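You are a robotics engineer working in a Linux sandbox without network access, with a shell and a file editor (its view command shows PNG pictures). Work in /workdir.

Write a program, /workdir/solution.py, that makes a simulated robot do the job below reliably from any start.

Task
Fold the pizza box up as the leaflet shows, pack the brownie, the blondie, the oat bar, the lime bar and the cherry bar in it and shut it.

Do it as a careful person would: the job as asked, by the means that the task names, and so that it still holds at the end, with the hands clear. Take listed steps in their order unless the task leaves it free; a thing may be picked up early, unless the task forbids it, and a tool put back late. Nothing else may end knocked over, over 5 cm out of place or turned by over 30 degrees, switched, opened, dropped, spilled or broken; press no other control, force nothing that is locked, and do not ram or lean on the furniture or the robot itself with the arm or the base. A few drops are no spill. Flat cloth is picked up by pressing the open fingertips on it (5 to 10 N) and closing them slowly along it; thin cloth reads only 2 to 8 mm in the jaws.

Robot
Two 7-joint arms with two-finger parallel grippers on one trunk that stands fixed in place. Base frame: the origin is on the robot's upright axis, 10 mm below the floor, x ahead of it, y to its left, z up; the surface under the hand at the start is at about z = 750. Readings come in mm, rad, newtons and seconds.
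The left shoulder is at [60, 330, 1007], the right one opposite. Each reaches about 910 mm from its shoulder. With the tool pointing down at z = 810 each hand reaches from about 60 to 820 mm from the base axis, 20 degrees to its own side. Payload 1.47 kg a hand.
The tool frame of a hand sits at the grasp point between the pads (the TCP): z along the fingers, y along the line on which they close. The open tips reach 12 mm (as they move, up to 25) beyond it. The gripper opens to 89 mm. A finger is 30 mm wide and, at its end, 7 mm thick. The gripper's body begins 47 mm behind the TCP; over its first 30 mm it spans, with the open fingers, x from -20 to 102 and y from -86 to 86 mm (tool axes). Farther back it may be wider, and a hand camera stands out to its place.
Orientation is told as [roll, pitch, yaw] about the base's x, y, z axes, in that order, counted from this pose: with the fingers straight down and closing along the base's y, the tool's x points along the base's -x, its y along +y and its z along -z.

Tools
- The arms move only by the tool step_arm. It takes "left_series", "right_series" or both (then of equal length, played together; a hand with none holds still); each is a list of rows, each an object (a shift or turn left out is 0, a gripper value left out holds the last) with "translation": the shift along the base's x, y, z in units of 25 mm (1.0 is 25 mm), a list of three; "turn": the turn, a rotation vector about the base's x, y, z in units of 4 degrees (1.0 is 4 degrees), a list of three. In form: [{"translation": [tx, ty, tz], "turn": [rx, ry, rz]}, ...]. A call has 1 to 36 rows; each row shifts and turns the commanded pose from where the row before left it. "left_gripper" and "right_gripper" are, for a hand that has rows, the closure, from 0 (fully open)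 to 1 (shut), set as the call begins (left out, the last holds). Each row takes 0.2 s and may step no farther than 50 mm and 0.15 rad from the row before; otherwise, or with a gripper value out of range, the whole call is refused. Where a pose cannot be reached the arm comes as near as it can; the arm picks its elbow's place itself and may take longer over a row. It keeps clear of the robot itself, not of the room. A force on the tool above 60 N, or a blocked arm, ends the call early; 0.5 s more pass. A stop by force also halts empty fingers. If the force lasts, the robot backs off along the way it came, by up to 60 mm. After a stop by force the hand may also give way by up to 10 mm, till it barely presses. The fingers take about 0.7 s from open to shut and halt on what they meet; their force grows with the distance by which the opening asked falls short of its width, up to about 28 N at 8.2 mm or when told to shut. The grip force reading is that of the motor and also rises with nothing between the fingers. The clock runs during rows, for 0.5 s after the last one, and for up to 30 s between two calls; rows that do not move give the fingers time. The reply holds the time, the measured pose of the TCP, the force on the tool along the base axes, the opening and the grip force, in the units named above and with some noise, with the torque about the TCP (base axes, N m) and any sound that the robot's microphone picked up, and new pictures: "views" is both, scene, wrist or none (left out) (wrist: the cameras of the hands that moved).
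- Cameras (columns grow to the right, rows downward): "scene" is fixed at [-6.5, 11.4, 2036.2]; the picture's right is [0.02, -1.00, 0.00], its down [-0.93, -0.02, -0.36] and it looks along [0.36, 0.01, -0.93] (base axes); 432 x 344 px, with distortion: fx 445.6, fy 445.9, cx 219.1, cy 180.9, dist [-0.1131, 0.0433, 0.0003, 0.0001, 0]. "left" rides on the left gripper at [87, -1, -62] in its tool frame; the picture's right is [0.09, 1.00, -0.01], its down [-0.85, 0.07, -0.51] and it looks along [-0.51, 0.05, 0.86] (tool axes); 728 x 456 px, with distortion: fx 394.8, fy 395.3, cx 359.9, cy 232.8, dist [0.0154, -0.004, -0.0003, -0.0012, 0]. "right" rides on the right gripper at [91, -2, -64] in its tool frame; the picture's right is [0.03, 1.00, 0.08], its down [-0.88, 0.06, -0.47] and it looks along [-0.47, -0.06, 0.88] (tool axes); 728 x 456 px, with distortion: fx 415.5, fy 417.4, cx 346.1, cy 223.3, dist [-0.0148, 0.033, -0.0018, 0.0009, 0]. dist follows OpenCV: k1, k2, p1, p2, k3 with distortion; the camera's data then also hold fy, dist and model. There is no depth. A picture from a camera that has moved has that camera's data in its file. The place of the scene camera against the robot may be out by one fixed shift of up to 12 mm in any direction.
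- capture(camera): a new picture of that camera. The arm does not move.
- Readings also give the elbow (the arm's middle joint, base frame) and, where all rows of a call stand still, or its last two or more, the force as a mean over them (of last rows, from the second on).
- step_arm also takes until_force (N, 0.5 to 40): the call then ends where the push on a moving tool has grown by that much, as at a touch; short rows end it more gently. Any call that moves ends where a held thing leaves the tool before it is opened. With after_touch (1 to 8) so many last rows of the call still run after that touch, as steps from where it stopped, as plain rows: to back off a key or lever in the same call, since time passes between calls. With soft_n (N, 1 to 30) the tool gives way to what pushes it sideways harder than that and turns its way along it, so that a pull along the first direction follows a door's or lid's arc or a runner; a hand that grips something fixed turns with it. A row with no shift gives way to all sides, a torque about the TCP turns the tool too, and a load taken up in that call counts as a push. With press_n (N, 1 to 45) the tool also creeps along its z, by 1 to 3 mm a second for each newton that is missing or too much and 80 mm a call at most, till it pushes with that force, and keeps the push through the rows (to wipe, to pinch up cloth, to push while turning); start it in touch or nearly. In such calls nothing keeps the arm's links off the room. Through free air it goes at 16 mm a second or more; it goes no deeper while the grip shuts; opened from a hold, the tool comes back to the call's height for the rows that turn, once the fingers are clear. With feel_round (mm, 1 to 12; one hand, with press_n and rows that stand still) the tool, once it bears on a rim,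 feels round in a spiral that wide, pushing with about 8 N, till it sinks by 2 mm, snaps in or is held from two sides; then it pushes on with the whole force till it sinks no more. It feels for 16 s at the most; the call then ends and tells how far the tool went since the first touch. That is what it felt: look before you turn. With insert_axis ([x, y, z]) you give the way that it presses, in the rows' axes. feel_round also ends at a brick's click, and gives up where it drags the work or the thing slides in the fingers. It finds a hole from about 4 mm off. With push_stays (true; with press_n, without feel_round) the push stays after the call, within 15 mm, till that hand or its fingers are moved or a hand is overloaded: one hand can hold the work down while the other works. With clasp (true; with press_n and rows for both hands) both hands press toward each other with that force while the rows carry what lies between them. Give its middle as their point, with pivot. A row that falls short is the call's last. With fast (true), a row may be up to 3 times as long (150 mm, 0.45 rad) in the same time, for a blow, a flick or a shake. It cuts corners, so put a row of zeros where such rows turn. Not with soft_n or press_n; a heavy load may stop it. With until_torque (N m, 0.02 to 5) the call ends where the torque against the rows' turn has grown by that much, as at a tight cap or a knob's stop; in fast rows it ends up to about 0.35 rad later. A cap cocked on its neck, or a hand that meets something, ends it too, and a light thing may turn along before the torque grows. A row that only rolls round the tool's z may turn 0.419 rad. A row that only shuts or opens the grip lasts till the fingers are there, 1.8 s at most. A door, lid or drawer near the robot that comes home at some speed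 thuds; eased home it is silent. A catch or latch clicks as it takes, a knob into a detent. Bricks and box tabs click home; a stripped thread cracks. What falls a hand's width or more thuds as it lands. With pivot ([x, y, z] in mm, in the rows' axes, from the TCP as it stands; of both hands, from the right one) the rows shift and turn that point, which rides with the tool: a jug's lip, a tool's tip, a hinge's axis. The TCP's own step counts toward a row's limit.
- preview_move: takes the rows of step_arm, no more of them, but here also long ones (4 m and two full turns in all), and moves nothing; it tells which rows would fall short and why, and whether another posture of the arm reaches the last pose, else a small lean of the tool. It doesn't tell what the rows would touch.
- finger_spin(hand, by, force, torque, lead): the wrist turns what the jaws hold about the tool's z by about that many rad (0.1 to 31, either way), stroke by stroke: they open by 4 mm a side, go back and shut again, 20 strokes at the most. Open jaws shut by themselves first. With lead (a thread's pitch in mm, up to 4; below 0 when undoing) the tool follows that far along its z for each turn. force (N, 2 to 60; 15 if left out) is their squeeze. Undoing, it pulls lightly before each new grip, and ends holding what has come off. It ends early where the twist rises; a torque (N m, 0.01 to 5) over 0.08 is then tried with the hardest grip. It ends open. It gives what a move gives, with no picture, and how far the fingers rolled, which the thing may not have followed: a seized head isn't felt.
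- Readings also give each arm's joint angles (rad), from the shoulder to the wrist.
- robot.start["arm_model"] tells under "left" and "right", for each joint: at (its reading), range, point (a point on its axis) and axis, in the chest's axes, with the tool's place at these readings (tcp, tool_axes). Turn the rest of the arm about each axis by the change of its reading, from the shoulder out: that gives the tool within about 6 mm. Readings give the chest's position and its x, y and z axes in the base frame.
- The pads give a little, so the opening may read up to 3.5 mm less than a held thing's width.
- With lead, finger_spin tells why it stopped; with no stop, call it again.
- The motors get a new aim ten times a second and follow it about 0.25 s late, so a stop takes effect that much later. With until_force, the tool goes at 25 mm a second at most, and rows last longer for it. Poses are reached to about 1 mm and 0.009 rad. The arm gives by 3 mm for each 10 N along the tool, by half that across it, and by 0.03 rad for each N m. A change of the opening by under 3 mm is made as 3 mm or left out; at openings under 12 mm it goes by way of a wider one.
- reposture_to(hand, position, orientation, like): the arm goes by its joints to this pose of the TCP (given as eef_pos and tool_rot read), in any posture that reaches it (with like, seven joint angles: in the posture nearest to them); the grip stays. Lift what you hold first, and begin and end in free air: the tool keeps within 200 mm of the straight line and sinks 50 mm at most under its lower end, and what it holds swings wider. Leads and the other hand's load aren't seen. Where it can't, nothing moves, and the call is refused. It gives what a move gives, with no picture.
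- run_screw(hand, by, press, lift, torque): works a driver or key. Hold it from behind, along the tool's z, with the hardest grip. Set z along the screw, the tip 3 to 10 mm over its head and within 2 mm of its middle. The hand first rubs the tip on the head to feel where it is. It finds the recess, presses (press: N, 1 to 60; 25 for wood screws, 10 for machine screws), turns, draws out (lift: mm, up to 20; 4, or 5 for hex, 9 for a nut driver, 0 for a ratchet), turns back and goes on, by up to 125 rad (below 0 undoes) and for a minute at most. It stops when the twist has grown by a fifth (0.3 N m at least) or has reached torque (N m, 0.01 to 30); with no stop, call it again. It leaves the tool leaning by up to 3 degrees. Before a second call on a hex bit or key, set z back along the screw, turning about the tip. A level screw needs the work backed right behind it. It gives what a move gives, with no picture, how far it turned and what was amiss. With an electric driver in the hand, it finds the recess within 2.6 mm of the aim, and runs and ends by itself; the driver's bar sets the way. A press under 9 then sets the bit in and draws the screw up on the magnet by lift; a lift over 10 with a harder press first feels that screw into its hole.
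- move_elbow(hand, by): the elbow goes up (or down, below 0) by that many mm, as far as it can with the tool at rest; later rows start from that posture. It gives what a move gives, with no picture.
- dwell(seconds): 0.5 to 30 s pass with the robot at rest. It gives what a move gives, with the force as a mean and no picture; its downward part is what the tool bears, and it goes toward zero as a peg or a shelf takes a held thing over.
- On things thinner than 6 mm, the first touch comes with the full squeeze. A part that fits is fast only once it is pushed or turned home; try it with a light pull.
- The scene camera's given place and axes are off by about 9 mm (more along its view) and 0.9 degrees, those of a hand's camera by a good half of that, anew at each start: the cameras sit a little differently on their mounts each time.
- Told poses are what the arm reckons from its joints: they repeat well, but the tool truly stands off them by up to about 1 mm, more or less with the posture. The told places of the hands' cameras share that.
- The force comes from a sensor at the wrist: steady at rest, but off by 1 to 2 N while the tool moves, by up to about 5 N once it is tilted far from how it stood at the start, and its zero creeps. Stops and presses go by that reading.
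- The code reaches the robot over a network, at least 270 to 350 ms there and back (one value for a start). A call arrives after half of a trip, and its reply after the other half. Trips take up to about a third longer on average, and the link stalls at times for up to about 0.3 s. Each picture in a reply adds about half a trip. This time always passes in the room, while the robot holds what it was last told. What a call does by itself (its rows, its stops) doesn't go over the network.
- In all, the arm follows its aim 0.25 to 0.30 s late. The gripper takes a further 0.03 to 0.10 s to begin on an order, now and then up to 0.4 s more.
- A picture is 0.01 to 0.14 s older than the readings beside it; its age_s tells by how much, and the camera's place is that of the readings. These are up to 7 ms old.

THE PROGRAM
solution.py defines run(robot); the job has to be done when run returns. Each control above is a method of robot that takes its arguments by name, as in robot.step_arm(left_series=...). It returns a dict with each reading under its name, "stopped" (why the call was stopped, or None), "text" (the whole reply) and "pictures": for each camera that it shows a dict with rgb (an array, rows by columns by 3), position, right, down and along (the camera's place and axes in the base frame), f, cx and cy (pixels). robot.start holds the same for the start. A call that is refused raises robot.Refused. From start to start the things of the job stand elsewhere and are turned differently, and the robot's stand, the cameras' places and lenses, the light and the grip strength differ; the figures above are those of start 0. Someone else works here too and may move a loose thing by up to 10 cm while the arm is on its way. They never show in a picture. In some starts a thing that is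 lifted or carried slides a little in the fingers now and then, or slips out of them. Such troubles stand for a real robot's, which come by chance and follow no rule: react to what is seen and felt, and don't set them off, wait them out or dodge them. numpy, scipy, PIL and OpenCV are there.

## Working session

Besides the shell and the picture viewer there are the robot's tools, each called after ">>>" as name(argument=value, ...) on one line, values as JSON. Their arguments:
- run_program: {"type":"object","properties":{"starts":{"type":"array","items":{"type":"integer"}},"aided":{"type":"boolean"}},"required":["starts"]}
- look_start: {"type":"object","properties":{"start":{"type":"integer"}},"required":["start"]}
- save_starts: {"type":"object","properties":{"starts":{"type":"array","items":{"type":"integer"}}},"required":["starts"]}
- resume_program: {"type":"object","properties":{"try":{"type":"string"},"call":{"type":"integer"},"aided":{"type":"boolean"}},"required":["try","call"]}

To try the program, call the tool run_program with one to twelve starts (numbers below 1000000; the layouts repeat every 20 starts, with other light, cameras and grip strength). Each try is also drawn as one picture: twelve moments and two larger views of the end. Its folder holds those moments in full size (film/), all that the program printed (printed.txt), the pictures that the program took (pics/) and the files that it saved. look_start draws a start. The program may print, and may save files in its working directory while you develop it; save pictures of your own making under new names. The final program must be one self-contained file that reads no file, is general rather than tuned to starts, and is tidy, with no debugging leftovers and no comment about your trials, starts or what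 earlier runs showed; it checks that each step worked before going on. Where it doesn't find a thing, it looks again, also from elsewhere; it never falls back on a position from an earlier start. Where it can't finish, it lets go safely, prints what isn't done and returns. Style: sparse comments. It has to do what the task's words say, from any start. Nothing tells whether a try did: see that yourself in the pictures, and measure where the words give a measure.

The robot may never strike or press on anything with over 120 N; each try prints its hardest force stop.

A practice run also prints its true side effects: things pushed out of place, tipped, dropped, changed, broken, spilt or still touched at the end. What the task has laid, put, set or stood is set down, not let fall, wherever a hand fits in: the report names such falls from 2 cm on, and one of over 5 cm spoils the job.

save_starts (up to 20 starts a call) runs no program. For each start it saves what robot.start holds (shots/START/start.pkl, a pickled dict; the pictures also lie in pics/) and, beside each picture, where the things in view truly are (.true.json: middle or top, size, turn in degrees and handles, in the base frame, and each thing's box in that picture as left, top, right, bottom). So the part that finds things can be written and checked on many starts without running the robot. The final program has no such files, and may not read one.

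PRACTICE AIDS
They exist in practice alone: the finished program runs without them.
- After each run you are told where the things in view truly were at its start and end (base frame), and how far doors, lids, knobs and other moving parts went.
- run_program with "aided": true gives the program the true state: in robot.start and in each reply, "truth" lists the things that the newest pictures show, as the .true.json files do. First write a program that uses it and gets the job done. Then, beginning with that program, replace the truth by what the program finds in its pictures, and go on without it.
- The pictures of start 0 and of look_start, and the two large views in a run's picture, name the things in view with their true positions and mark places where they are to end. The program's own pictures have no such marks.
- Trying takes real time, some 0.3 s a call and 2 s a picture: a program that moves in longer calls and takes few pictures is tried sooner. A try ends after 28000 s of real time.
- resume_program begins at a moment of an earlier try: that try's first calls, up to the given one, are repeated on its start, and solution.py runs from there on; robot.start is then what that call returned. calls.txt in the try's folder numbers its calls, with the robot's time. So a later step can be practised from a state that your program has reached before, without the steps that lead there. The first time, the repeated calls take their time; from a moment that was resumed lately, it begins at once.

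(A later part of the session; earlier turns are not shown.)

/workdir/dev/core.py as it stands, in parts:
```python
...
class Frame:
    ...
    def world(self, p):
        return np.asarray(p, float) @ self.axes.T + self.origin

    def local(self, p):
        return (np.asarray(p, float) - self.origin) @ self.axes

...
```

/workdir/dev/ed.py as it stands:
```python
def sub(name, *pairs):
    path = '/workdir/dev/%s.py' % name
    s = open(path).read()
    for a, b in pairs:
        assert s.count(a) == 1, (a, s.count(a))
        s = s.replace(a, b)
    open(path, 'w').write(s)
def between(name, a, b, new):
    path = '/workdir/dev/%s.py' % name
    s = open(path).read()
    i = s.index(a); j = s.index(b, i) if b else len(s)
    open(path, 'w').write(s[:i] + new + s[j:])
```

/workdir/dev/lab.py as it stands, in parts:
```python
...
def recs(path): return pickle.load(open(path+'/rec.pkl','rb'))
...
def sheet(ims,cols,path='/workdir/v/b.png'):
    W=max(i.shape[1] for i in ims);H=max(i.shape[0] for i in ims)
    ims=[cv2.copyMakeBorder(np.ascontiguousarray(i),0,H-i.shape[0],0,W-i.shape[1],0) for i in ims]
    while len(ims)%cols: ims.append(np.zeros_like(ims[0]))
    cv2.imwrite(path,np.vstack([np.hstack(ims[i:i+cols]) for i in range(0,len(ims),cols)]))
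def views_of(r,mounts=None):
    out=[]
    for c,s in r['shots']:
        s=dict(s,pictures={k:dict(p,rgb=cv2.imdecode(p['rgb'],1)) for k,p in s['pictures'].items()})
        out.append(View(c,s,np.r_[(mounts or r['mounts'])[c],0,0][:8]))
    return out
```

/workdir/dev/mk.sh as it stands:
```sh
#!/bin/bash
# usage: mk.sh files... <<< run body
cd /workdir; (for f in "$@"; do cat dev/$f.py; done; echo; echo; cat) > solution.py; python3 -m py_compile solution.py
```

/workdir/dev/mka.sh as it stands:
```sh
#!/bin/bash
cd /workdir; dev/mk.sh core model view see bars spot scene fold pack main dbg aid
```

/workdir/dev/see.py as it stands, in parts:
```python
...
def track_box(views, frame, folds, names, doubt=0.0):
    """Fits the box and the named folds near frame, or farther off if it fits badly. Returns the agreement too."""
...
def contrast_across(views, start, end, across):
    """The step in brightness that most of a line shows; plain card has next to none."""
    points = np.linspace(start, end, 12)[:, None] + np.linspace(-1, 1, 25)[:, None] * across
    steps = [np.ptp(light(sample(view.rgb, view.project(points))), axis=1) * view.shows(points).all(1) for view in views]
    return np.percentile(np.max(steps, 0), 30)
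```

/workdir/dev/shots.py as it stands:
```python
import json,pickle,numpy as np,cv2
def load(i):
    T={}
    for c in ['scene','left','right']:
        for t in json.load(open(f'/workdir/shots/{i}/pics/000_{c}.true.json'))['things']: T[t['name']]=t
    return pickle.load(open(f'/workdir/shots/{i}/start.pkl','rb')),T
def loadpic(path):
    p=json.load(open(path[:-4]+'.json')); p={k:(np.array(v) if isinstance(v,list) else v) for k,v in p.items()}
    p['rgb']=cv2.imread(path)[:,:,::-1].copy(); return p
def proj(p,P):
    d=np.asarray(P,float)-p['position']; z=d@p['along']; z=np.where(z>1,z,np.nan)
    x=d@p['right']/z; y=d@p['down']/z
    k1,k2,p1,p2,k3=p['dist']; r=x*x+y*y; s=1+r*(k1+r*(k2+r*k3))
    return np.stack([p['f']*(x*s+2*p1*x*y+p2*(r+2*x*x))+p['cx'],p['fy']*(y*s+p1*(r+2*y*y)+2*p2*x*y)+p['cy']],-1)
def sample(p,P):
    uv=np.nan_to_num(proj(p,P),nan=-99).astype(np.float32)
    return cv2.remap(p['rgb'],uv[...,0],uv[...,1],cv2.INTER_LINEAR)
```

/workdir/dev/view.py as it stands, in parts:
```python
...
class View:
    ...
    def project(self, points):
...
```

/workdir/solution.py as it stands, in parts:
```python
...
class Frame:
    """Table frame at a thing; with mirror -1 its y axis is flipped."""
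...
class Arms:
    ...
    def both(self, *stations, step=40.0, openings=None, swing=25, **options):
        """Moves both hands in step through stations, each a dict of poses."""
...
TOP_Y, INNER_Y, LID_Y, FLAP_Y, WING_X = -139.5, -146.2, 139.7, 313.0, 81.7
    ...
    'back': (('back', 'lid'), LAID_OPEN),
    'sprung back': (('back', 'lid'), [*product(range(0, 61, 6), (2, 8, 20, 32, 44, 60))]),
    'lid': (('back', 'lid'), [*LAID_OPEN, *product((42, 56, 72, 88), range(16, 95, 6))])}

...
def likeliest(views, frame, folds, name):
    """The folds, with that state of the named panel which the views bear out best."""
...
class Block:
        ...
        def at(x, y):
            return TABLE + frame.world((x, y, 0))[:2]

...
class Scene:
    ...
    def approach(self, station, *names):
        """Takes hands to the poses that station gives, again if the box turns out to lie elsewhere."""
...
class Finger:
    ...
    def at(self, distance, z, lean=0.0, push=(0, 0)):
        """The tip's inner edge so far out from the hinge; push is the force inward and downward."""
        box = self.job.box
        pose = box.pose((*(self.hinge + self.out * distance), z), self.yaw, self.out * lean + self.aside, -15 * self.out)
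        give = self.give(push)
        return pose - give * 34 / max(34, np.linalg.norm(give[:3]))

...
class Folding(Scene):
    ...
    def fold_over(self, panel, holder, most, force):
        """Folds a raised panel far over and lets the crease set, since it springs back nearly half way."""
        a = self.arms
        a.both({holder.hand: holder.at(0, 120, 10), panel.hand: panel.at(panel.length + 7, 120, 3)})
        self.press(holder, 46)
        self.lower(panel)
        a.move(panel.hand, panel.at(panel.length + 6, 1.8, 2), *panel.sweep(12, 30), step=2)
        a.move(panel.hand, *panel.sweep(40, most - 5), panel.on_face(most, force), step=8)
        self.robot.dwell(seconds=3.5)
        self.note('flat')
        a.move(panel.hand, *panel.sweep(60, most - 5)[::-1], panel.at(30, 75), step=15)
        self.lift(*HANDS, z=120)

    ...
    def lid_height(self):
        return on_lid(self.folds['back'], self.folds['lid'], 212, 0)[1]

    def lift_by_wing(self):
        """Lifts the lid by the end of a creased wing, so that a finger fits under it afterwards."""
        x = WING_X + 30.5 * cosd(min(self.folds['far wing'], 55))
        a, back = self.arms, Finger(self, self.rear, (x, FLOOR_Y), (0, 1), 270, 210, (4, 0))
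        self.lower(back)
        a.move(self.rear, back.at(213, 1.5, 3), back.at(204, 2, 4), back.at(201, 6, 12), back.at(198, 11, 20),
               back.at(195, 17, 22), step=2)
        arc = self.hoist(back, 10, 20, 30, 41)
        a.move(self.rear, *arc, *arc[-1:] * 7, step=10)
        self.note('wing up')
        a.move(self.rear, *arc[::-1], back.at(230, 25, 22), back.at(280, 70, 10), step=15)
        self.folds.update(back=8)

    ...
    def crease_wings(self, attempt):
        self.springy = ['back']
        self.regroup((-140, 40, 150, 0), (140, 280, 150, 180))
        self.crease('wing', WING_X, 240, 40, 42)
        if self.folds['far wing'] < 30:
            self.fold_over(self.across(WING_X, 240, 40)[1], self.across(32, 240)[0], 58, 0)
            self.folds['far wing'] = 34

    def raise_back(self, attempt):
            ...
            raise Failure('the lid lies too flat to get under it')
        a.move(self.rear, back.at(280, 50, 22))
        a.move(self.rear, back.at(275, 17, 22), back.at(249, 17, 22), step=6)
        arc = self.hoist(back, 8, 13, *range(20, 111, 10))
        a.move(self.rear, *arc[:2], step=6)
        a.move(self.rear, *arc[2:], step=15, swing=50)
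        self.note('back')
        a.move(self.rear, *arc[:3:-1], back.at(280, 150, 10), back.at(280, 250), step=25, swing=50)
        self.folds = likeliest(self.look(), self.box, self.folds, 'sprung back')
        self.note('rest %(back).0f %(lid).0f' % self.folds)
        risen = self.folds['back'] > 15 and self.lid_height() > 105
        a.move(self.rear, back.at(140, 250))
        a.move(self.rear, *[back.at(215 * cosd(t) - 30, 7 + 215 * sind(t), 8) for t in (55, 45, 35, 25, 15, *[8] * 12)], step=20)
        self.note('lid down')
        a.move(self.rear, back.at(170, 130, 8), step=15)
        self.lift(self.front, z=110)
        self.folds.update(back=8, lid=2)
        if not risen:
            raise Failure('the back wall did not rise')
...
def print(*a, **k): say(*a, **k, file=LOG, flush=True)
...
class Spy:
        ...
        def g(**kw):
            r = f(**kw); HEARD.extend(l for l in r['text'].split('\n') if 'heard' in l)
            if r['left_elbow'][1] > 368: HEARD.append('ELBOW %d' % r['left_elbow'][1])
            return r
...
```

```bash
cd /workdir; for s in 21 5 12 32; do echo == $s; (sed -n '/^crease_wings/,/^fold_flap/p' runs/125_start$s/log.txt | grep -v "loaded\|pry\|^[a-z]" | tail -10; sed -n '/^shut_lid/,$p' runs/125_start$s/log.txt | grep "nudged\|ridge\| in \|gape\|home") | cut -c1-200 | sed 's/  */ /g;s/np.float64//;s/array//'; done; sed -n '/^crease_sides/,/^fold_ears/p' runs/125_start21/log.txt | cut -c1-200 | sed 's/  */ /g'
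```

```text
== 21
 L24 t=638 ok 0.82 moved 8.6 err [-0.1 0.6] -0.2 Lw=12 nw:10 fw:17
 flat [-51.9 239.2 3.8] F[-3 -1 45] [118.7 239.8 20.2] F[ 5 0 -1] Rw=49 
 L25 t=679 ok 0.79 moved 5.8 err [-0.1 1.4] -0.0 Rw=25
 reach 197.1 [ 24.5 -46.8 3.2] F[-2 -2 42] [108.6 302.6 11.5] F[1 5 0] 
 wing up [ 24.3 -46.9 3.2] F[-2 -2 42] lid=14 Rw=27 
 L26 t=706 ok 0.71 moved 5.5 err [-0.9 1.5] -0.1 bw=8 b:7 l:0
 reach 248.4 [ 23.8 -45. 3.2] F[-2 -2 42] [ 1.2 353.9 10.6] F[ 0 -1 -1] 
 back [ 23.8 -45. 3.2] F[-2 -1 42] bw=91 lid=25 fl=2 
 rest 24 20 [ 23.8 -44.9 3.2] F[-2 -2 42] bw=36 
 lid down [ 23.9 -44.9 3.3] F[-2 -2 42] [ 0.5 288.7 34.5] F[-1 -1 -1] lid=4 
 nudged (([-0.9, -0.3]), (-0.2))
 ridge [ -1.2 -98.9 44. ] F[ 0 -1 1] [-1.2 86.6 53.9] F[-1 0 15] lid=67 
 ridge [ -0.4 -116.9 50.2] F[-1 0 0] [-1.2 88.2 52.5] F[ 1 0 41] lid=71 
 nudged (([-1.8, -0. ]), (-0.4))
 in [ 0.1 -92.7 53.7] F[-1 -3 -1] [-1.7 85.5 52.1] F[ 0 1 41] fl=104 
 gape 6 [ -1. -96.3 50.6] F[ -1 -10 -1] [-1.7 85.5 51.1] F[ 0 10 43] lid=81 fl=101 
 home [-3.4 80.8 50.5] F[ 0 4 42] lid=91 fl=89 
== 5
 L17 t=508 ok 0.79 moved 3.3 err [0.1 0.2] -0.3 nw:13 fw:17
 flat [-51.1 238.3 4.4] F[-2 -1 40] [118.1 240.3 19.2] F[ 5 0 -2] Rw=51 
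 L18 t=551 ok 0.67 moved 4.6 err [-0.2 1.1] -0.1 Rw=27
 reach 196.6 [ 23.3 -47.5 3.3] F[-1 0 41] [109.2 302.1 11.9] F[1 5 0] 
 wing up [ 23.1 -47.7 3.3] F[-1 0 41] lid=14 Rw=31 
 L19 t=580 ok 0.76 moved 4.1 err [0.1 1. ] 0.0 bw=8 b:7 l:0
 reach 252.0 [ 22.8 -47.4 3.5] F[-1 -2 41] [ 1.5 357.5 12.8] F[-1 7 0] 
 back [ 22.8 -47.7 3.5] F[-1 -2 42] bw=91 lid=24 fl=2 
 rest 36 8 [ 22.8 -47.7 3.5] F[-1 -2 42] bw=37 
 lid down [ 22.9 -47.6 3.5] F[-1 -2 41] [ 1.1 290.1 34.5] F[0 0 0] lid=4 Rw=28 
 nudged (([-0.8, -0.5]), (0.3))
 ridge [ -1.5 -99.8 44.2] F[0 0 3] [-1.8 85.4 54. ] F[-3 0 20] bw=88 lid=69 
 ridge [ 0.2 -117.1 50.9] F[0 0 1] [-1.7 87.2 53. ] F[ 0 2 38] Lbe=93 Rbe=94 bw=86 lid=76 
 nudged (([-2.4, 0.4]), (-0.1))
 in [ 0.1 -92.9 53.3] F[-1 -2 0] [-1.9 85.2 53.2] F[-1 3 39] fl=96 
 gape 6 [ 0.3 -93.9 52.2] F[ 0 -4 0] [-1.8 83.2 51.3] F[ 2 5 37] lid=86 fl=99 
 home [-2.6 80.3 49.9] F[ 2 3 36] bw=90 lid=92 fl=88 
== 12
 L17 t=514 ok 0.78 moved 4.3 err [ 2.3 -0.4] -0.1 nw:16 fw:18
 flat [-47.9 237.4 4.7] F[ 0 -4 41] [118.5 240. 20.2] F[6 0 0] Lw=54 
 L18 t=555 ok 0.73 moved 1.3 err [2.7 0.5] -0.1 Lw=29
 reach 197.5 [ 22.5 -45.7 3.6] F[-3 -1 40] [108.4 303. 11. ] F[2 5 0] 
 wing up [ 22.5 -45.7 3.6] F[-2 -1 40] lid=14 Lw=35 
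 L19 t=584 ok 0.82 moved 1.9 err [2.1 1.6] -0.3 bw=7 lid=-1 b:7 l:0
 reach 252.5 [ 22.9 -46.8 3.6] F[-2 -1 39] [ 1.2 358. 10.5] F[-2 8 0] 
 back [ 22.9 -46.9 3.6] F[-2 -1 39] bw=91 lid=24 fl=2 
 rest 36 8 [ 23. -46.9 3.6] F[-2 -1 40] bw=36 
 lid down [ 23.1 -46.9 3.6] F[-2 -1 40] [ 2. 289.6 34.4] F[0 0 0] lid=4 Lw=30 
 nudged (([ 2.4, -0.2]), (-0.6))
 ridge [ -0.7 -100.6 45.2] F[ 0 -2 5] [-1.4 86.4 53.3] F[-2 0 17] bw=88 lid=69 
 ridge [ 0.1 -117.5 51.1] F[ 1 -1 0] [-1.3 88.2 52.5] F[-1 1 40] Lbe=92 Rbe=92 bw=86 lid=76 
 nudged (([2.6, 0.6]), (-0.6))
 in [ 0.2 -92.9 54. ] F[ 1 -3 0] [-1.5 87.5 52.6] F[ 0 3 39] fl=97 
 gape 6 [ -0.5 -94.2 52.8] F[ 1 -5 1] [-1.6 85.6 51.1] F[ 0 5 38] lid=86 
 home [-1.5 82.1 50.6] F[ 2 3 39] bw=90 lid=92 
== 32
 L17 t=507 ok 0.77 moved 7.0 err [ 1. -1.1] 0.0 Rw=13 nw:9 fw:17
 flat [-50.3 239.4 4.1] F[-2 -3 40] [118. 239.7 19.7] F[ 5 0 -2] Lw=52 
 L18 t=549 ok 0.75 moved 5.3 err [2.4 1.8] -0.3 Lw=27
 reach 197.9 [ 22.2 -47.8 3.2] F[-2 1 41] [108.1 303.4 11.3] F[1 5 0] 
 wing up [ 22. -47.9 3.2] F[-2 0 41] lid=15 Lw=30 
 L19 t=576 ok 0.74 moved 4.5 err [-0.7 1.4] -0.1 bw=7 b:9 l:0
 reach 249.3 [ 26. -46.8 3.2] F[-2 0 40] [ 0.3 354.8 11.8] F[-1 0 0] 
 back [ 26. -46.8 3.2] F[-1 0 40] bw=91 lid=24 fl=2 
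 rest 42 2 [ 26. -46.8 3.2] F[-1 0 41] bw=35 
 lid down [ 26.1 -46.8 3.2] F[-1 0 40] [ 1.8 288.9 35.1] F[0 0 0] lid=4 Lw=28 
 nudged (([ 0.9, -0.4]), (-0.2))
 ridge [ -1.8 -99.4 44. ] F[0 0 0] [ 0.1 87.3 55.1] F[-1 0 20] bw=86 lid=72 
 ridge [ -0.2 -117.3 50.7] F[-1 0 0] [ 0.1 87.3 54.2] F[ 2 -1 38] Lbe=93 Rbe=92 lid=76 
 nudged (([-1.2, 0.2]), (-0.2))
 in [ -0.2 -92.4 53.1] F[ 1 -3 0] [-0.4 83.4 54.3] F[ 0 2 39] fl=97 
 gape 6 [ -1.2 -93.8 51.6] F[ 0 -5 -2] [-0.5 81.5 51.6] F[ 2 4 36] lid=87 
 home [-1.4 78.2 50.5] F[ 1 2 38] bw=90 lid=93 fl=87 
crease_sides 
 L4 t=66 ok 0.87 moved 1.3 err [0.9 0.5] -0.0 
 L5 t=85 ok 0.97 moved 1.6 err [ 0.2 -0.3] -0.1 
 L6 t=93 ok 0.93 moved 0.6 err [ 0.4 -0.4] -0.0 
 loaded [-0.1 -1.9] [-149.1 -0.1 -0.8] F[-36 0 0] [149.3 1. 0.5] F[36 1 6] 
 pry [-145.4 1.6 19.7] F[0 0 0] [146.6 -1.1 20.6] F[1 0 0] Ls=24 Rs=17 
 L7 t=116 ok 0.95 moved 6.2 err [ 0.5 -0.3] 0.1 Rs=13 ns:23 fs:12
fold_sides 
 L8 t=124 ok 0.94 moved 0.5 err [ 0.6 -0.4] 0.0 ns:23 fs:13
 flat [-65.7 -1.1 10.5] F[-6 1 25] [53.9 0.5 4.4] F[ 3 -1 39] Ls=161 Lfe=-79 Lbe=-79 
 flat [-49.7 2.7 4.5] F[ 0 0 35] [64. 2.8 4.3] F[-1 3 22] Ls=94 Rs=8 Lfe=-44 Lbe=-44 
 L9 t=202 ok 0.91 moved 7.2 err [-0.5 0.6] -0.0 ns:97 fs:7
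FAILED Failure('the far side stands at 7 degrees') [] []
 failed 
fold_sides 1
 L11 t=228 ok 0.92 moved 1.4 err [0.4 0.4] 0.0 ns:96 fs:7
 L12 t=243 ok 0.86 moved 1.4 err [0.9 0.1] 0.0 ns:93 fs:8
 flat [-65.1 -1.1 11.2] F[-6 0 27] [50.1 1. 4.5] F[-1 1 41] Ls=161 Lfe=-79 Lbe=-79 
 flat [-55. 2. 4.2] F[-6 -1 51] [67.5 0. 11.1] F[ 7 -2 26] Ls=96 Rs=161 Lfe=-45 Rfe=-79 Lbe=-45 Rbe=-79 
 L13 t=320 ok 0.79 moved 4.9 err [-0.4 -0.1] -0.1 Rbe=-44 ns:100 fs:92
fold_ears 
```

```bash
cd /workdir && python3 - <<'E'
import sys; sys.path.insert(0,'dev')
from ed import *
sub('fold',
 ("risen = self.folds['back'] > 15 and self.lid_height() > 105", "risen = self.lid_height() > 105"),
 ("self.folds['far wing'] = 34", "self.folds['far wing'] = 29"),
 ("if self.folds['far wing'] < 30:", "if self.folds['far wing'] < 28:"),
 ("x = WING_X + 30.5 * cosd", "x = WING_X + 29.5 * cosd"),
 ("        a.both({holder.hand: holder.at(0, 120, 10), panel.hand: panel.at(panel.length + 7, 120, 3)})\n",
  "        self.approach(lambda: {holder.hand: holder.at(0, 120, 10), panel.hand: panel.at(panel.length + 7, 120, 3)}, *self.springy)\n"))
sub('see', ("    'sprung back': (('back', 'lid'), [*product(range(0, 61, 6), (2, 8, 20, 32, 44, 60))]),\n", ""))
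sub('fold', ("'sprung back')", "'back')"))
E
python3 - <<'E'
exec(open('/workdir/dev/lab.py').read())
for run in ('124_start104','125_start21','125_start5','125_start12','125_start32','121_start104'):
    R=recs('runs/'+run)
    for i,r in enumerate(R):
        if r['stage']=='raise_back' and 'free' not in r:
            V=views_of(r); F=Frame(*r['box'])
            f=likeliest(V,F,r['folds'],'back'); g=likeliest(V[:2],F,r['folds'],'back'); print(run,i,f['back'],f['lid'],'hands only',g['back'],g['lid']); break
E
echo 'def run(robot): dev_run(Dev(robot), 0, 9, tries=4)' | dev/mka.sh; python3 -c "import ast;ast.parse(open('solution.py').read())"
```

```text
124_start104 4 33 8 hands only 36 8
125_start21 27 42 0 hands only 42 0
125_start5 20 36 8 hands only 42 0
125_start12 20 42 0 hands only 42 0
125_start32 20 42 0 hands only 42 0
121_start104 3 6 8 hands only 6 8
```

>>> run_program(starts=[21,32], aided=true)

```text
start 21: the program ran to its end; ended at 838 s after 407 calls; force stops 0; side effects: none; picture: runs/126_start21/film.png
truly, at the start (base frame, mm): pizza box middle [460.0, -171.0, 744.0], turned 29.0 degrees; brownie middle [628.0, -67.0, 766.0], turned 58.0 degrees; pizza box inside top [459.0, -169.0, 745.0], turned 29.0 degrees; blondie middle [602.0, 72.0, 765.0], turned 26.0 degrees; oat bar middle [655.0, -141.0, 765.0], turned 152.0 degrees; lime bar middle [612.0, 2.0, 766.0], turned 169.0 degrees; cherry bar middle [575.0, 146.0, 766.0], turned 109.0 degrees; pizza box right lid wing middle [438.0, 79.0, 744.0], turned to 0.0 degrees (shut 90.0, open 0.0); pizza box lid flap middle [300.0, 121.0, 744.0], turned to 0.0 degrees (shut 90.0, open 0.0); pizza box lid middle [351.0, 28.0, 744.0], turned to 0.0 degrees (shut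 90.0, open 0.0); pizza box left side middle [362.0, -224.0, 744.0], turned to 0.0 degrees (shut 90.0, open 0.0); pizza box back wall middle [404.0, -69.0, 744.0], turned to -0.0 degrees (shut 90.0, open 0.0); pizza box right back ear middle [501.0, -17.0, 744.0], turned to 0.0 degrees (shut 90.0, open 0.0); pizza box front wall middle [515.0, -272.0, 744.0], turned to -0.0 degrees (shut 90.0, open 0.0); pizza box left back ear middle [307.0, -123.0, 744.0], turned to 0.0 degrees (shut 90.0, open 0.0); pizza box left front ear middle [419.0, -327.0, 744.0], turned to -0.0 degrees (shut 90.0, open 0.0)
truly, at the end (base frame, mm): pizza box middle [374.0, -122.0, 744.0], turned 3.0 degrees; brownie middle [628.0, -67.0, 766.0], turned 58.0 degrees; pizza box inside top [374.0, -120.0, 745.0], turned 3.0 degrees; blondie middle [602.0, 72.0, 765.0], turned 26.0 degrees; oat bar middle [655.0, -141.0, 765.0], turned 152.0 degrees; lime bar middle [612.0, 2.0, 766.0], turned 169.0 degrees; cherry bar middle [575.0, 146.0, 766.0], turned 109.0 degrees; pizza box wall top middle [380.0, -210.0, 792.0], turned to 94.5 degrees (shut 90.0, open 0.0); pizza box front wall middle [380.0, -214.0, 768.0], turned to 89.4 degrees (shut 90.0, open 0.0); pizza box inner wall middle [379.0, -206.0, 768.0], turned to 84.6 degrees (shut 90.0, open 0.0); pizza box left front ear middle [323.0, -214.0, 768.0], turned to 89.6 degrees (shut 90.0, open 0.0); pizza box right front ear middle [436.0, -207.0, 767.0], turned to 89.6 degrees (shut 90.0, open 0.0); pizza box right back ear middle [428.0, -33.0, 767.0], turned to 95.8 degrees (shut 90.0, open 0.0); pizza box back wall middle [367.0, -7.0, 748.0], turned to 9.4 degrees (shut 90.0, open 0.0); pizza box left back ear middle [310.0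, -41.0, 768.0], turned to 97.9 degrees (shut 90.0, open 0.0); pizza box lid middle [361.0, 101.0, 772.0], turned to 4.3 degrees (shut 90.0, open 0.0)
truly, parts that move: pizza box right lid wing turns from 90 (shut) to 0 (open) degrees: 0 at the start, 0 to 172 on the way, 100.9 at the end; pizza box lid flap turns from 90 (shut) to 0 (open) degrees: 0 at the start, 0 to 91.5 on the way, 50.3 at the end; pizza box lid turns from 90 (shut) to 0 (open) degrees: 0 at the start, -0.5 to 24.4 on the way, 4.3 at the end; pizza box left side turns from 90 (shut) to 0 (open) degrees: 0 at the start, 0 to 161.1 on the way, 90.7 at the end; pizza box back wall turns from 90 (shut) to 0 (open) degrees: -0 at the start, -0.2 to 90.7 on the way, 9.4 at the end; pizza box right back ear turns from 90 (shut) to 0 (open) degrees: 0 at the start, -78.9 to 171.8 on the way, 95.8 at the end; pizza box front wall turns from 90 (shut) to 0 (open) degrees: -0 at the start, -0.2 to 91.2 on the way, 89.4 at the end; pizza box left back ear turns from 90 (shut) to 0 (open) degrees: 0 at the start, -78.9 to 172 on the way, 97.9 at the end
DONE

start 32: the program ran to its end; ended at 795 s after 349 calls; force stops 0; side effects: none; picture: runs/126_start32/film.png
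truly, at the start (base frame, mm): pizza box middle [392.0, -59.0, 735.0], turned 177.0 degrees; brownie middle [580.0, 125.0, 757.0], turned 120.0 degrees; pizza box inside top [391.0, -60.0, 737.0], turned 177.0 degrees; blondie middle [631.0, -26.0, 757.0], turned -138.0 degrees; oat bar middle [608.0, 39.0, 756.0], turned -92.0 degrees; lime bar middle [553.0, 210.0, 757.0], turned 129.0 degrees; cherry bar middle [652.0, -105.0, 757.0], turned -38.0 degrees; pizza box back wall middle [385.0, -174.0, 735.0], turned to -0.0 degrees (shut 90.0, open 0.0); pizza box left back ear middle [495.0, -180.0, 735.0], turned to 0.0 degrees (shut 90.0, open 0.0); pizza box lid middle [379.0, -285.0, 735.0], turned to 0.0 degrees (shut 90.0, open 0.0); pizza box left lid wing middle [479.0, -293.0, 735.0], turned to 0.0 degrees (shut 90.0, open 0.0); pizza box left side middle [502.0, -65.0, 735.0], turned to 0.0 degrees (shut 90.0, open 0.0); pizza box right back ear middle [275.0, -168.0, 735.0], turned to 0.0 degrees (shut 90.0, open 0.0); pizza box right lid wing middle [278.0, -282.0, 735.0], turned to 0.0 degrees (shut 90.0, open 0.0); pizza box inner wall middle [401.0, 111.0, 735.0], turned to 0.0 degrees (shut 90.0, open 0.0); pizza box wall top middle [399.0, 84.0, 735.0], turned to -0.0 degrees (shut 90.0, open 0.0)
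truly, at the end (base frame, mm): pizza box middle [372.0, 29.0, 735.0], turned -177.0 degrees; brownie middle [580.0, 125.0, 757.0], turned 120.0 degrees; pizza box inside top [372.0, 27.0, 737.0], turned -177.0 degrees; blondie middle [631.0, -26.0, 757.0], turned -138.0 degrees; oat bar middle [608.0, 39.0, 756.0], turned -92.0 degrees; lime bar middle [553.0, 210.0, 757.0], turned 129.0 degrees; cherry bar middle [652.0, -105.0, 757.0], turned -38.0 degrees; pizza box right front ear middle [306.0, 107.0, 763.0], turned to 102.2 degrees (shut 90.0, open 0.0); pizza box left front ear middle [427.0, 114.0, 761.0], turned to 101.6 degrees (shut 90.0, open 0.0); pizza box right back ear middle [312.0, -57.0, 763.0], turned to 103.3 degrees (shut 90.0, open 0.0); pizza box left back ear middle [439.0, -50.0, 761.0], turned to 102.2 degrees (shut 90.0, open 0.0); pizza box front wall middle [366.0, 145.0, 735.0], turned to 0.0 degrees (shut 90.0, open 0.0); pizza box back wall middle [379.0, -87.0, 735.0], turned to -0.2 degrees (shut 90.0, open 0.0); pizza box wall top middle [364.0, 172.0, 735.0], turned to 0.1 degrees (shut 90.0, open 0.0); pizza box inner wall middle [363.0, 199.0, 735.0], turned to 0.0 degrees (shut 90.0, open 0.0); pizza box left side middle [460.0, 34.0, 759.0], turned to 85.8 degrees (shut 90.0, open 0.0)
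truly, parts that move: pizza box back wall turns from 90 (shut) to 0 (open) degrees: -0 at the start, -0.2 to -0 on the way, -0.2 at the end; pizza box left back ear turns from 90 (shut) to 0 (open) degrees: 0 at the start, -78.9 to 172 on the way, 102.2 at the end; pizza box lid turns from 90 (shut) to 0 (open) degrees: 0 at the start, 0 to 0.1 on the way, 0.1 at the end; pizza box left lid wing turns from 90 (shut) to 0 (open) degrees: 0 at the start, 0 to 0 on the way, 0 at the end; pizza box left side turns from 90 (shut) to 0 (open) degrees: 0 at the start, 0 to 161.5 on the way, 85.8 at the end; pizza box right back ear turns from 90 (shut) to 0 (open) degrees: 0 at the start, -78.9 to 172 on the way, 103.3 at the end; pizza box right lid wing turns from 90 (shut) to 0 (open) degrees: 0 at the start, 0 to 0 on the way, 0 at the end; pizza box inner wall turns from 90 (shut) to 0 (open) degrees: 0 at the start, 0 to 0 on the way, 0 at the end
FAILED fold_ears 0 Failure('an ear is not folded in')
FAILED fold_ears 1 Failure('an ear is not folded in')
FAILED fold_ears 2 Failure('an ear is not folded in')
FAILED fold_ears 3 Failure('an ear is not folded in')
GAVE UP
```

```bash
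cd /workdir; cat runs/126_start32/log.txt | cut -c1-170 | sed 's/  */ /g' | sed -n 1,28p; grep -n "^def contrast_across" -A22 dev/see.py; cat dev/t_ear.py
```

```text
survey 
 err [-0. -0.9 0.1] ('left', 'right', 'scene') slab [611.4 39.7 746.1] [ 74. 429.8 0. ] 0.82 goal [380. 36. 734.1] 2.0 leaflet 727.3501688903468 6.5
crease_sides 
 L4 t=61 ok 0.94 moved 1.7 err [0.7 0.1] -0.1 
 L5 t=77 ok 0.94 moved 0.2 err [0.1 0.3] 0.1 
 L6 t=90 ok 0.88 moved 2.3 err [ 0.1 -1.9] -0.0 
 loaded [-3.5 -1.1] [-150.4 0.7 0.1] F[-44 -6 16] [148.2 -0.1 0.5] F[37 1 5] ['ELBOW 386']
 pry [-145.7 1.6 19. ] F[0 0 0] [146.8 -1.1 21. ] F[0 0 0] Ls=20 Rs=21 
 L7 t=113 ok 0.82 moved 6.3 err [ 0.7 -1.9] 0.1 ns:19 fs:19
fold_sides 
 L8 t=121 ok 0.84 moved 0.2 err [ 0.6 -2.1] 0.1 ns:19 fs:19
 L9 t=126 ok 0.89 moved 1.5 err [-0.3 -1.8] 0.0 ns:20 fs:20
 flat [-62.4 0.1 11.9] F[-1 -1 27] [51.4 1.9 4.8] F[ 0 0 44] Rs=161 Rfe=-79 Rbe=-79 
 L10 t=160 ok 0.84 moved 5.1 err [ 0.6 -1.9] 0.1 Rs=94 Rfe=-44 Rbe=-44 ns:96 fs:19
 flat [-52.7 -0.1 4.4] F[-1 -2 46] [64.8 0.3 11.6] F[ 3 0 30] Ls=162 Lfe=-79 Lbe=-79 
 L11 t=202 ok 0.73 moved 4.7 err [-0.4 -1. ] 0.2 Ls=94 Lfe=-44 Lbe=-44 ns:95 fs:93
fold_ears 
 L12 t=210 ok 0.73 moved 0.3 err [-0.4 -1.3] 0.1 
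 ear flat [-64.8 -50.6 9.1] F[ 1 -1 1] [-2.6 81.7 4.4] F[-1 -1 38] Rs=85 Rfe=172 
 ear flat [ 64.6 -50.4 9.3] F[0 0 0] [-2.4 81.9 4.4] F[-1 -1 38] Ls=88 Lfe=170 Rfe=98 
 ear flat [ -2.4 -81.6 4.2] F[-2 0 40] [-65. 50.7 9. ] F[2 0 0] Lfe=95 Rbe=172 
 ear flat [ -2.4 -81.7 4.2] F[-1 1 39] [64.4 50.2 8.9] F[-1 0 0] Lbe=172 
 L13 t=321 ok 0.38 moved 2.5 err [ 0.6 -1.8] -0.2 Lbe=96 Rbe=98
FAILED Failure('an ear is not folded in') [] []
 failed 
fold_ears 1
 L15 t=348 ok 0.88 moved 2.1 err [ 1. -0.4] 0.1 ns:95 fs:90
 L16 t=365 ok 0.60 moved 1.2 err [ 0.7 -0.8] -0.2 
130:def contrast_across(views, start, end, across):
131-    """The step in brightness that most of a line shows; plain card has next to none."""
132-    points = np.linspace(start, end, 12)[:, None] + np.linspace(-1, 1, 25)[:, None] * across
133-    steps = [np.ptp(light(sample(view.rgb, view.project(points))), axis=1) * view.shows(points).all(1) for view in views]
134-    return np.percentile(np.max(steps, 0), 30)
exec(open('/workdir/dev/t_gauge.py').read().split("def one")[0])
def line_shows(views, a, b, across):
    points = np.linspace(a, b, 12)[:, None] + np.linspace(-1, 1, 25)[:, None] * across
    steps = [np.ptp(light(sample(v.rgb, v.project(points))), axis=1)[v.shows(points).all(1)] for v in views]
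    steps=np.concatenate(steps)
    return np.percentile(steps,30) if len(steps) else np.nan, len(steps)
def one(x):
    run,i,r,G,folds=x; views=views_of(r)
    F,f,ok=track_box(views,G,r['folds'],['near side','far side'])
    out='%s %d ok%.2f'%(run[:3]+run[9:],i,ok)
    for end,part in ((-1,'front'),(1,'back')):
        for at,s in (('near',-1),('far',1)):
            out+='  %d:%.2f/%d'%(folds[f'{at} {part} ear'],*line_shows(views[:2],F.world((45*s,86*end,45)),F.world((62*s,87*end,47)),F.axes[:,1]*8))
    return out
L=[x for run in sys.argv[1:] for x in looks(run) if x[2]['stage']=='fold_ears']
with Pool(2) as p:
    for l in p.map(one,L): print(l)
```

```bash
cd /workdir && python3 - <<'E'
exec(open('/workdir/dev/lab.py').read())
ims=[]
for run in ('126_start32','125_start32'):
    R=recs('runs/'+run); r=[r for r in R if r['stage']=='fold_ears'][1]
    V=views_of(r); F,f,m=track_box(V,Frame(*r['box']),r['folds'],())
    print(run,m,[[round(contrast_across([v], F.world((45 * s, 86 * end, 45)), F.world((62 * s, 87 * end, 47)), 8 * F.axes[:, 1]),2) for v in V] for s,end in product((-1,1),repeat=2)])
    for v in V[:2]:
        im=np.uint8(v.picture['rgb'])[:,:,::-1].copy()
        for s,end in product((-1,1),repeat=2):
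            for d in (-8,8):
                p=v.project(F.world([(45*s,86*end+d,45),(62*s,87*end+d,47)])); cv2.line(im,tuple(np.int32(p[0])),tuple(np.int32(p[1])),(0,0,255),1)
        ims.append(cv2.resize(im,None,fx=.8,fy=.8,interpolation=cv2.INTER_AREA))
sheet(ims,2)
E
```

```text
126_start32 0.3770053475935829 [[np.float32(0.12), np.float32(0.0), np.float32(0.0)], [np.float32(0.0), np.float32(0.79), np.float32(0.3)], [np.float32(0.66), np.float32(0.0), np.float32(0.0)], [np.float32(0.0), np.float32(0.58), np.float32(0.0)]]
125_start32 0.554089709762533 [[np.float32(0.64), np.float32(0.0), np.float32(0.0)], [np.float32(0.0), np.float32(0.76), np.float32(0.33)], [np.float32(0.66), np.float32(0.0), np.float32(0.0)], [np.float32(0.0), np.float32(0.64), np.float32(0.0)]]
```

View /workdir/v/b.png

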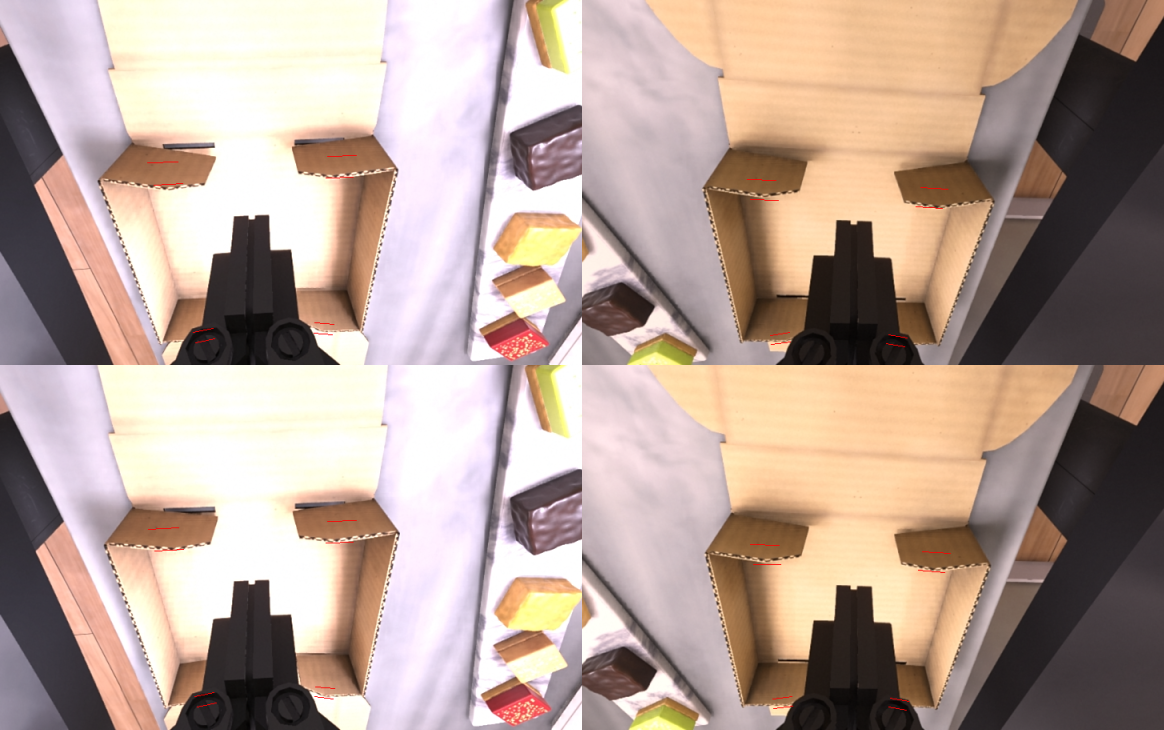

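```bash
cd /workdir && cat > dev/t_ear2.py <<'E'
exec(open('/workdir/dev/lab.py').read())
from multiprocessing import Pool
def one(p):
    R=recs(p); out=[]
    for r in R:
        if r['stage']=='fold_ears' and r['folds']['far back ear']>60 and r.get('free')==():
            V=views_of(r); F=Frame(*r['box'])
            if abs(F.local(V[0].position)[0])>25 or abs(F.local(V[1].position)[0])>25: continue
            _,_,m0=track_box(V,F,r['folds'],())
            F,f,m=track_box(V,F,{**r['folds'],'near side':87,'far side':87},())
            c=lambda y0:[contrast_across(V[:2], F.world((48 * s, y0 * end, 45)), F.world((62 * s, (y0+2) * end, 47)), 16 * F.axes[:, 1]) for s,end in product((-1,1),repeat=2)]
            T=r['T']
            out.append('%s m %.2f>%.2f c %s sides %s'%(p[14:],m0,m,np.round(np.float64(c(79))*100),[round(T[k]['now']) for k in T if k.endswith('side')]))
    return out
with Pool(2) as P:
    for l in sum(P.map(one,[p for p in sorted(glob.glob('/workdir/runs/1??_start*')) if os.path.exists(p+'/rec.pkl') and p[14:17] in '106 108 112 114 125 126'],1),[]): print(l)
E
timeout 560 python3 dev/t_ear2.py
```

```text
multiprocessing.pool.RemoteTraceback: 
"""
Traceback (most recent call last):
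  File "/workdir/dev/t_ear2.py", line 13, in one
    out.append('%s m %.2f>%.2f c %s sides %s'%(p[14:],m0,m,np.round(np.float64(c(79))*100),[round(T[k]['now']) for k in T if k.endswith('side')]))
                                                                                                  ~~~~^^^^^^^
KeyError: 'now'
"""

The above exception was the direct cause of the following exception:

Traceback (most recent call last):
  File "/workdir/dev/t_ear2.py", line 16, in <module>
    for l in sum(P.map(one,[p for p in sorted(glob.glob('/workdir/runs/1??_start*')) if os.path.exists(p+'/rec.pkl') and p[14:17] in '106 108 112 114 125 126'],1),[]): print(l)
                 ~~~~~^^^^^^^^^^^^^^^^^^^^^^^^^^^^^^^^^^^^^^^^^^^^^^^^^^^^^^^^^^^^^^^^^^^^^^^^^^^^^^^^^^^^^^^^^^^^^^^^^^^^^^^^^^^^^^^^^^^^^^^^^^^^^^^^^^^^^^^^^^^^
KeyError: 'now'
```

```bash
cd /workdir && sed -i "s/k.endswith('side')/k.endswith('t side')/" dev/t_ear2.py && timeout 560 python3 dev/t_ear2.py 2>&1 | tail -40 | cut -c1-120
```

```text
106_start10 m 0.50>0.69 c [73. 61. 56. 61.] sides [88, 87]
106_start13 m 0.63>0.83 c [86. 70. 63. 59.] sides []
106_start14 m 0.55>0.86 c [76. 65. 52. 64.] sides []
106_start15 m 0.59>0.75 c [87. 72. 59. 63.] sides [88]
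106_start16 m 0.55>0.76 c [65. 62. 49. 56.] sides [86]
106_start8 m 0.67>0.80 c [92. 66. 75. 59.] sides []
108_start32 m 0.47>0.72 c [70. 84. 60. 61.] sides []
108_start42 m 0.58>0.66 c [78. 70. 65. 64.] sides []
108_start47 m 0.56>0.72 c [91. 71. 76. 60.] sides [87]
108_start49 m 0.60>0.75 c [86. 64. 74. 66.] sides []
108_start51 m 0.56>0.74 c [79. 67. 65. 60.] sides []
108_start57 m 0.67>0.78 c [57. 75. 55. 71.] sides []
108_start59 m 0.47>0.67 c [80. 66. 75. 61.] sides []
108_start66 m 0.59>0.82 c [91. 63. 73. 53.] sides []
112_start13 m 0.63>0.83 c [87. 68. 60. 59.] sides []
112_start21 m 0.52>0.64 c [81. 60. 61. 62.] sides []
112_start32 m 0.54>0.62 c [76. 80. 65. 56.] sides []
112_start42 m 0.57>0.62 c [78. 66. 60. 57.] sides []
112_start5 m 0.65>0.80 c [65. 73. 58. 65.] sides []
112_start59 m 0.48>0.69 c [80. 66. 78. 55.] sides []
114_start101 m 0.56>0.74 c [60. 64. 52. 58.] sides []
114_start104 m 0.63>0.71 c [88. 69. 66. 65.] sides []
114_start106 m 0.60>0.73 c [74. 64. 57. 56.] sides [83]
125_start12 m 0.55>0.69 c [80. 74. 64. 53.] sides []
125_start21 m 0.46>0.66 c [80. 63. 64. 55.] sides []
125_start32 m 0.55>0.64 c [74. 80. 67. 61.] sides []
125_start5 m 0.67>0.75 c [68. 71. 55. 58.] sides []
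126_start21 m 0.54>0.62 c [79. 60. 64. 59.] sides []
126_start32 m 0.38>0.57 c [73. 83. 66. 57.] sides []
126_start32 m 0.52>0.59 c [68. 80. 71. 60.] sides []
126_start32 m 0.74>0.56 c [62. 77. 71. 58.] sides []
126_start32 m 0.78>0.57 c [66. 80. 74. 58.] sides []
```

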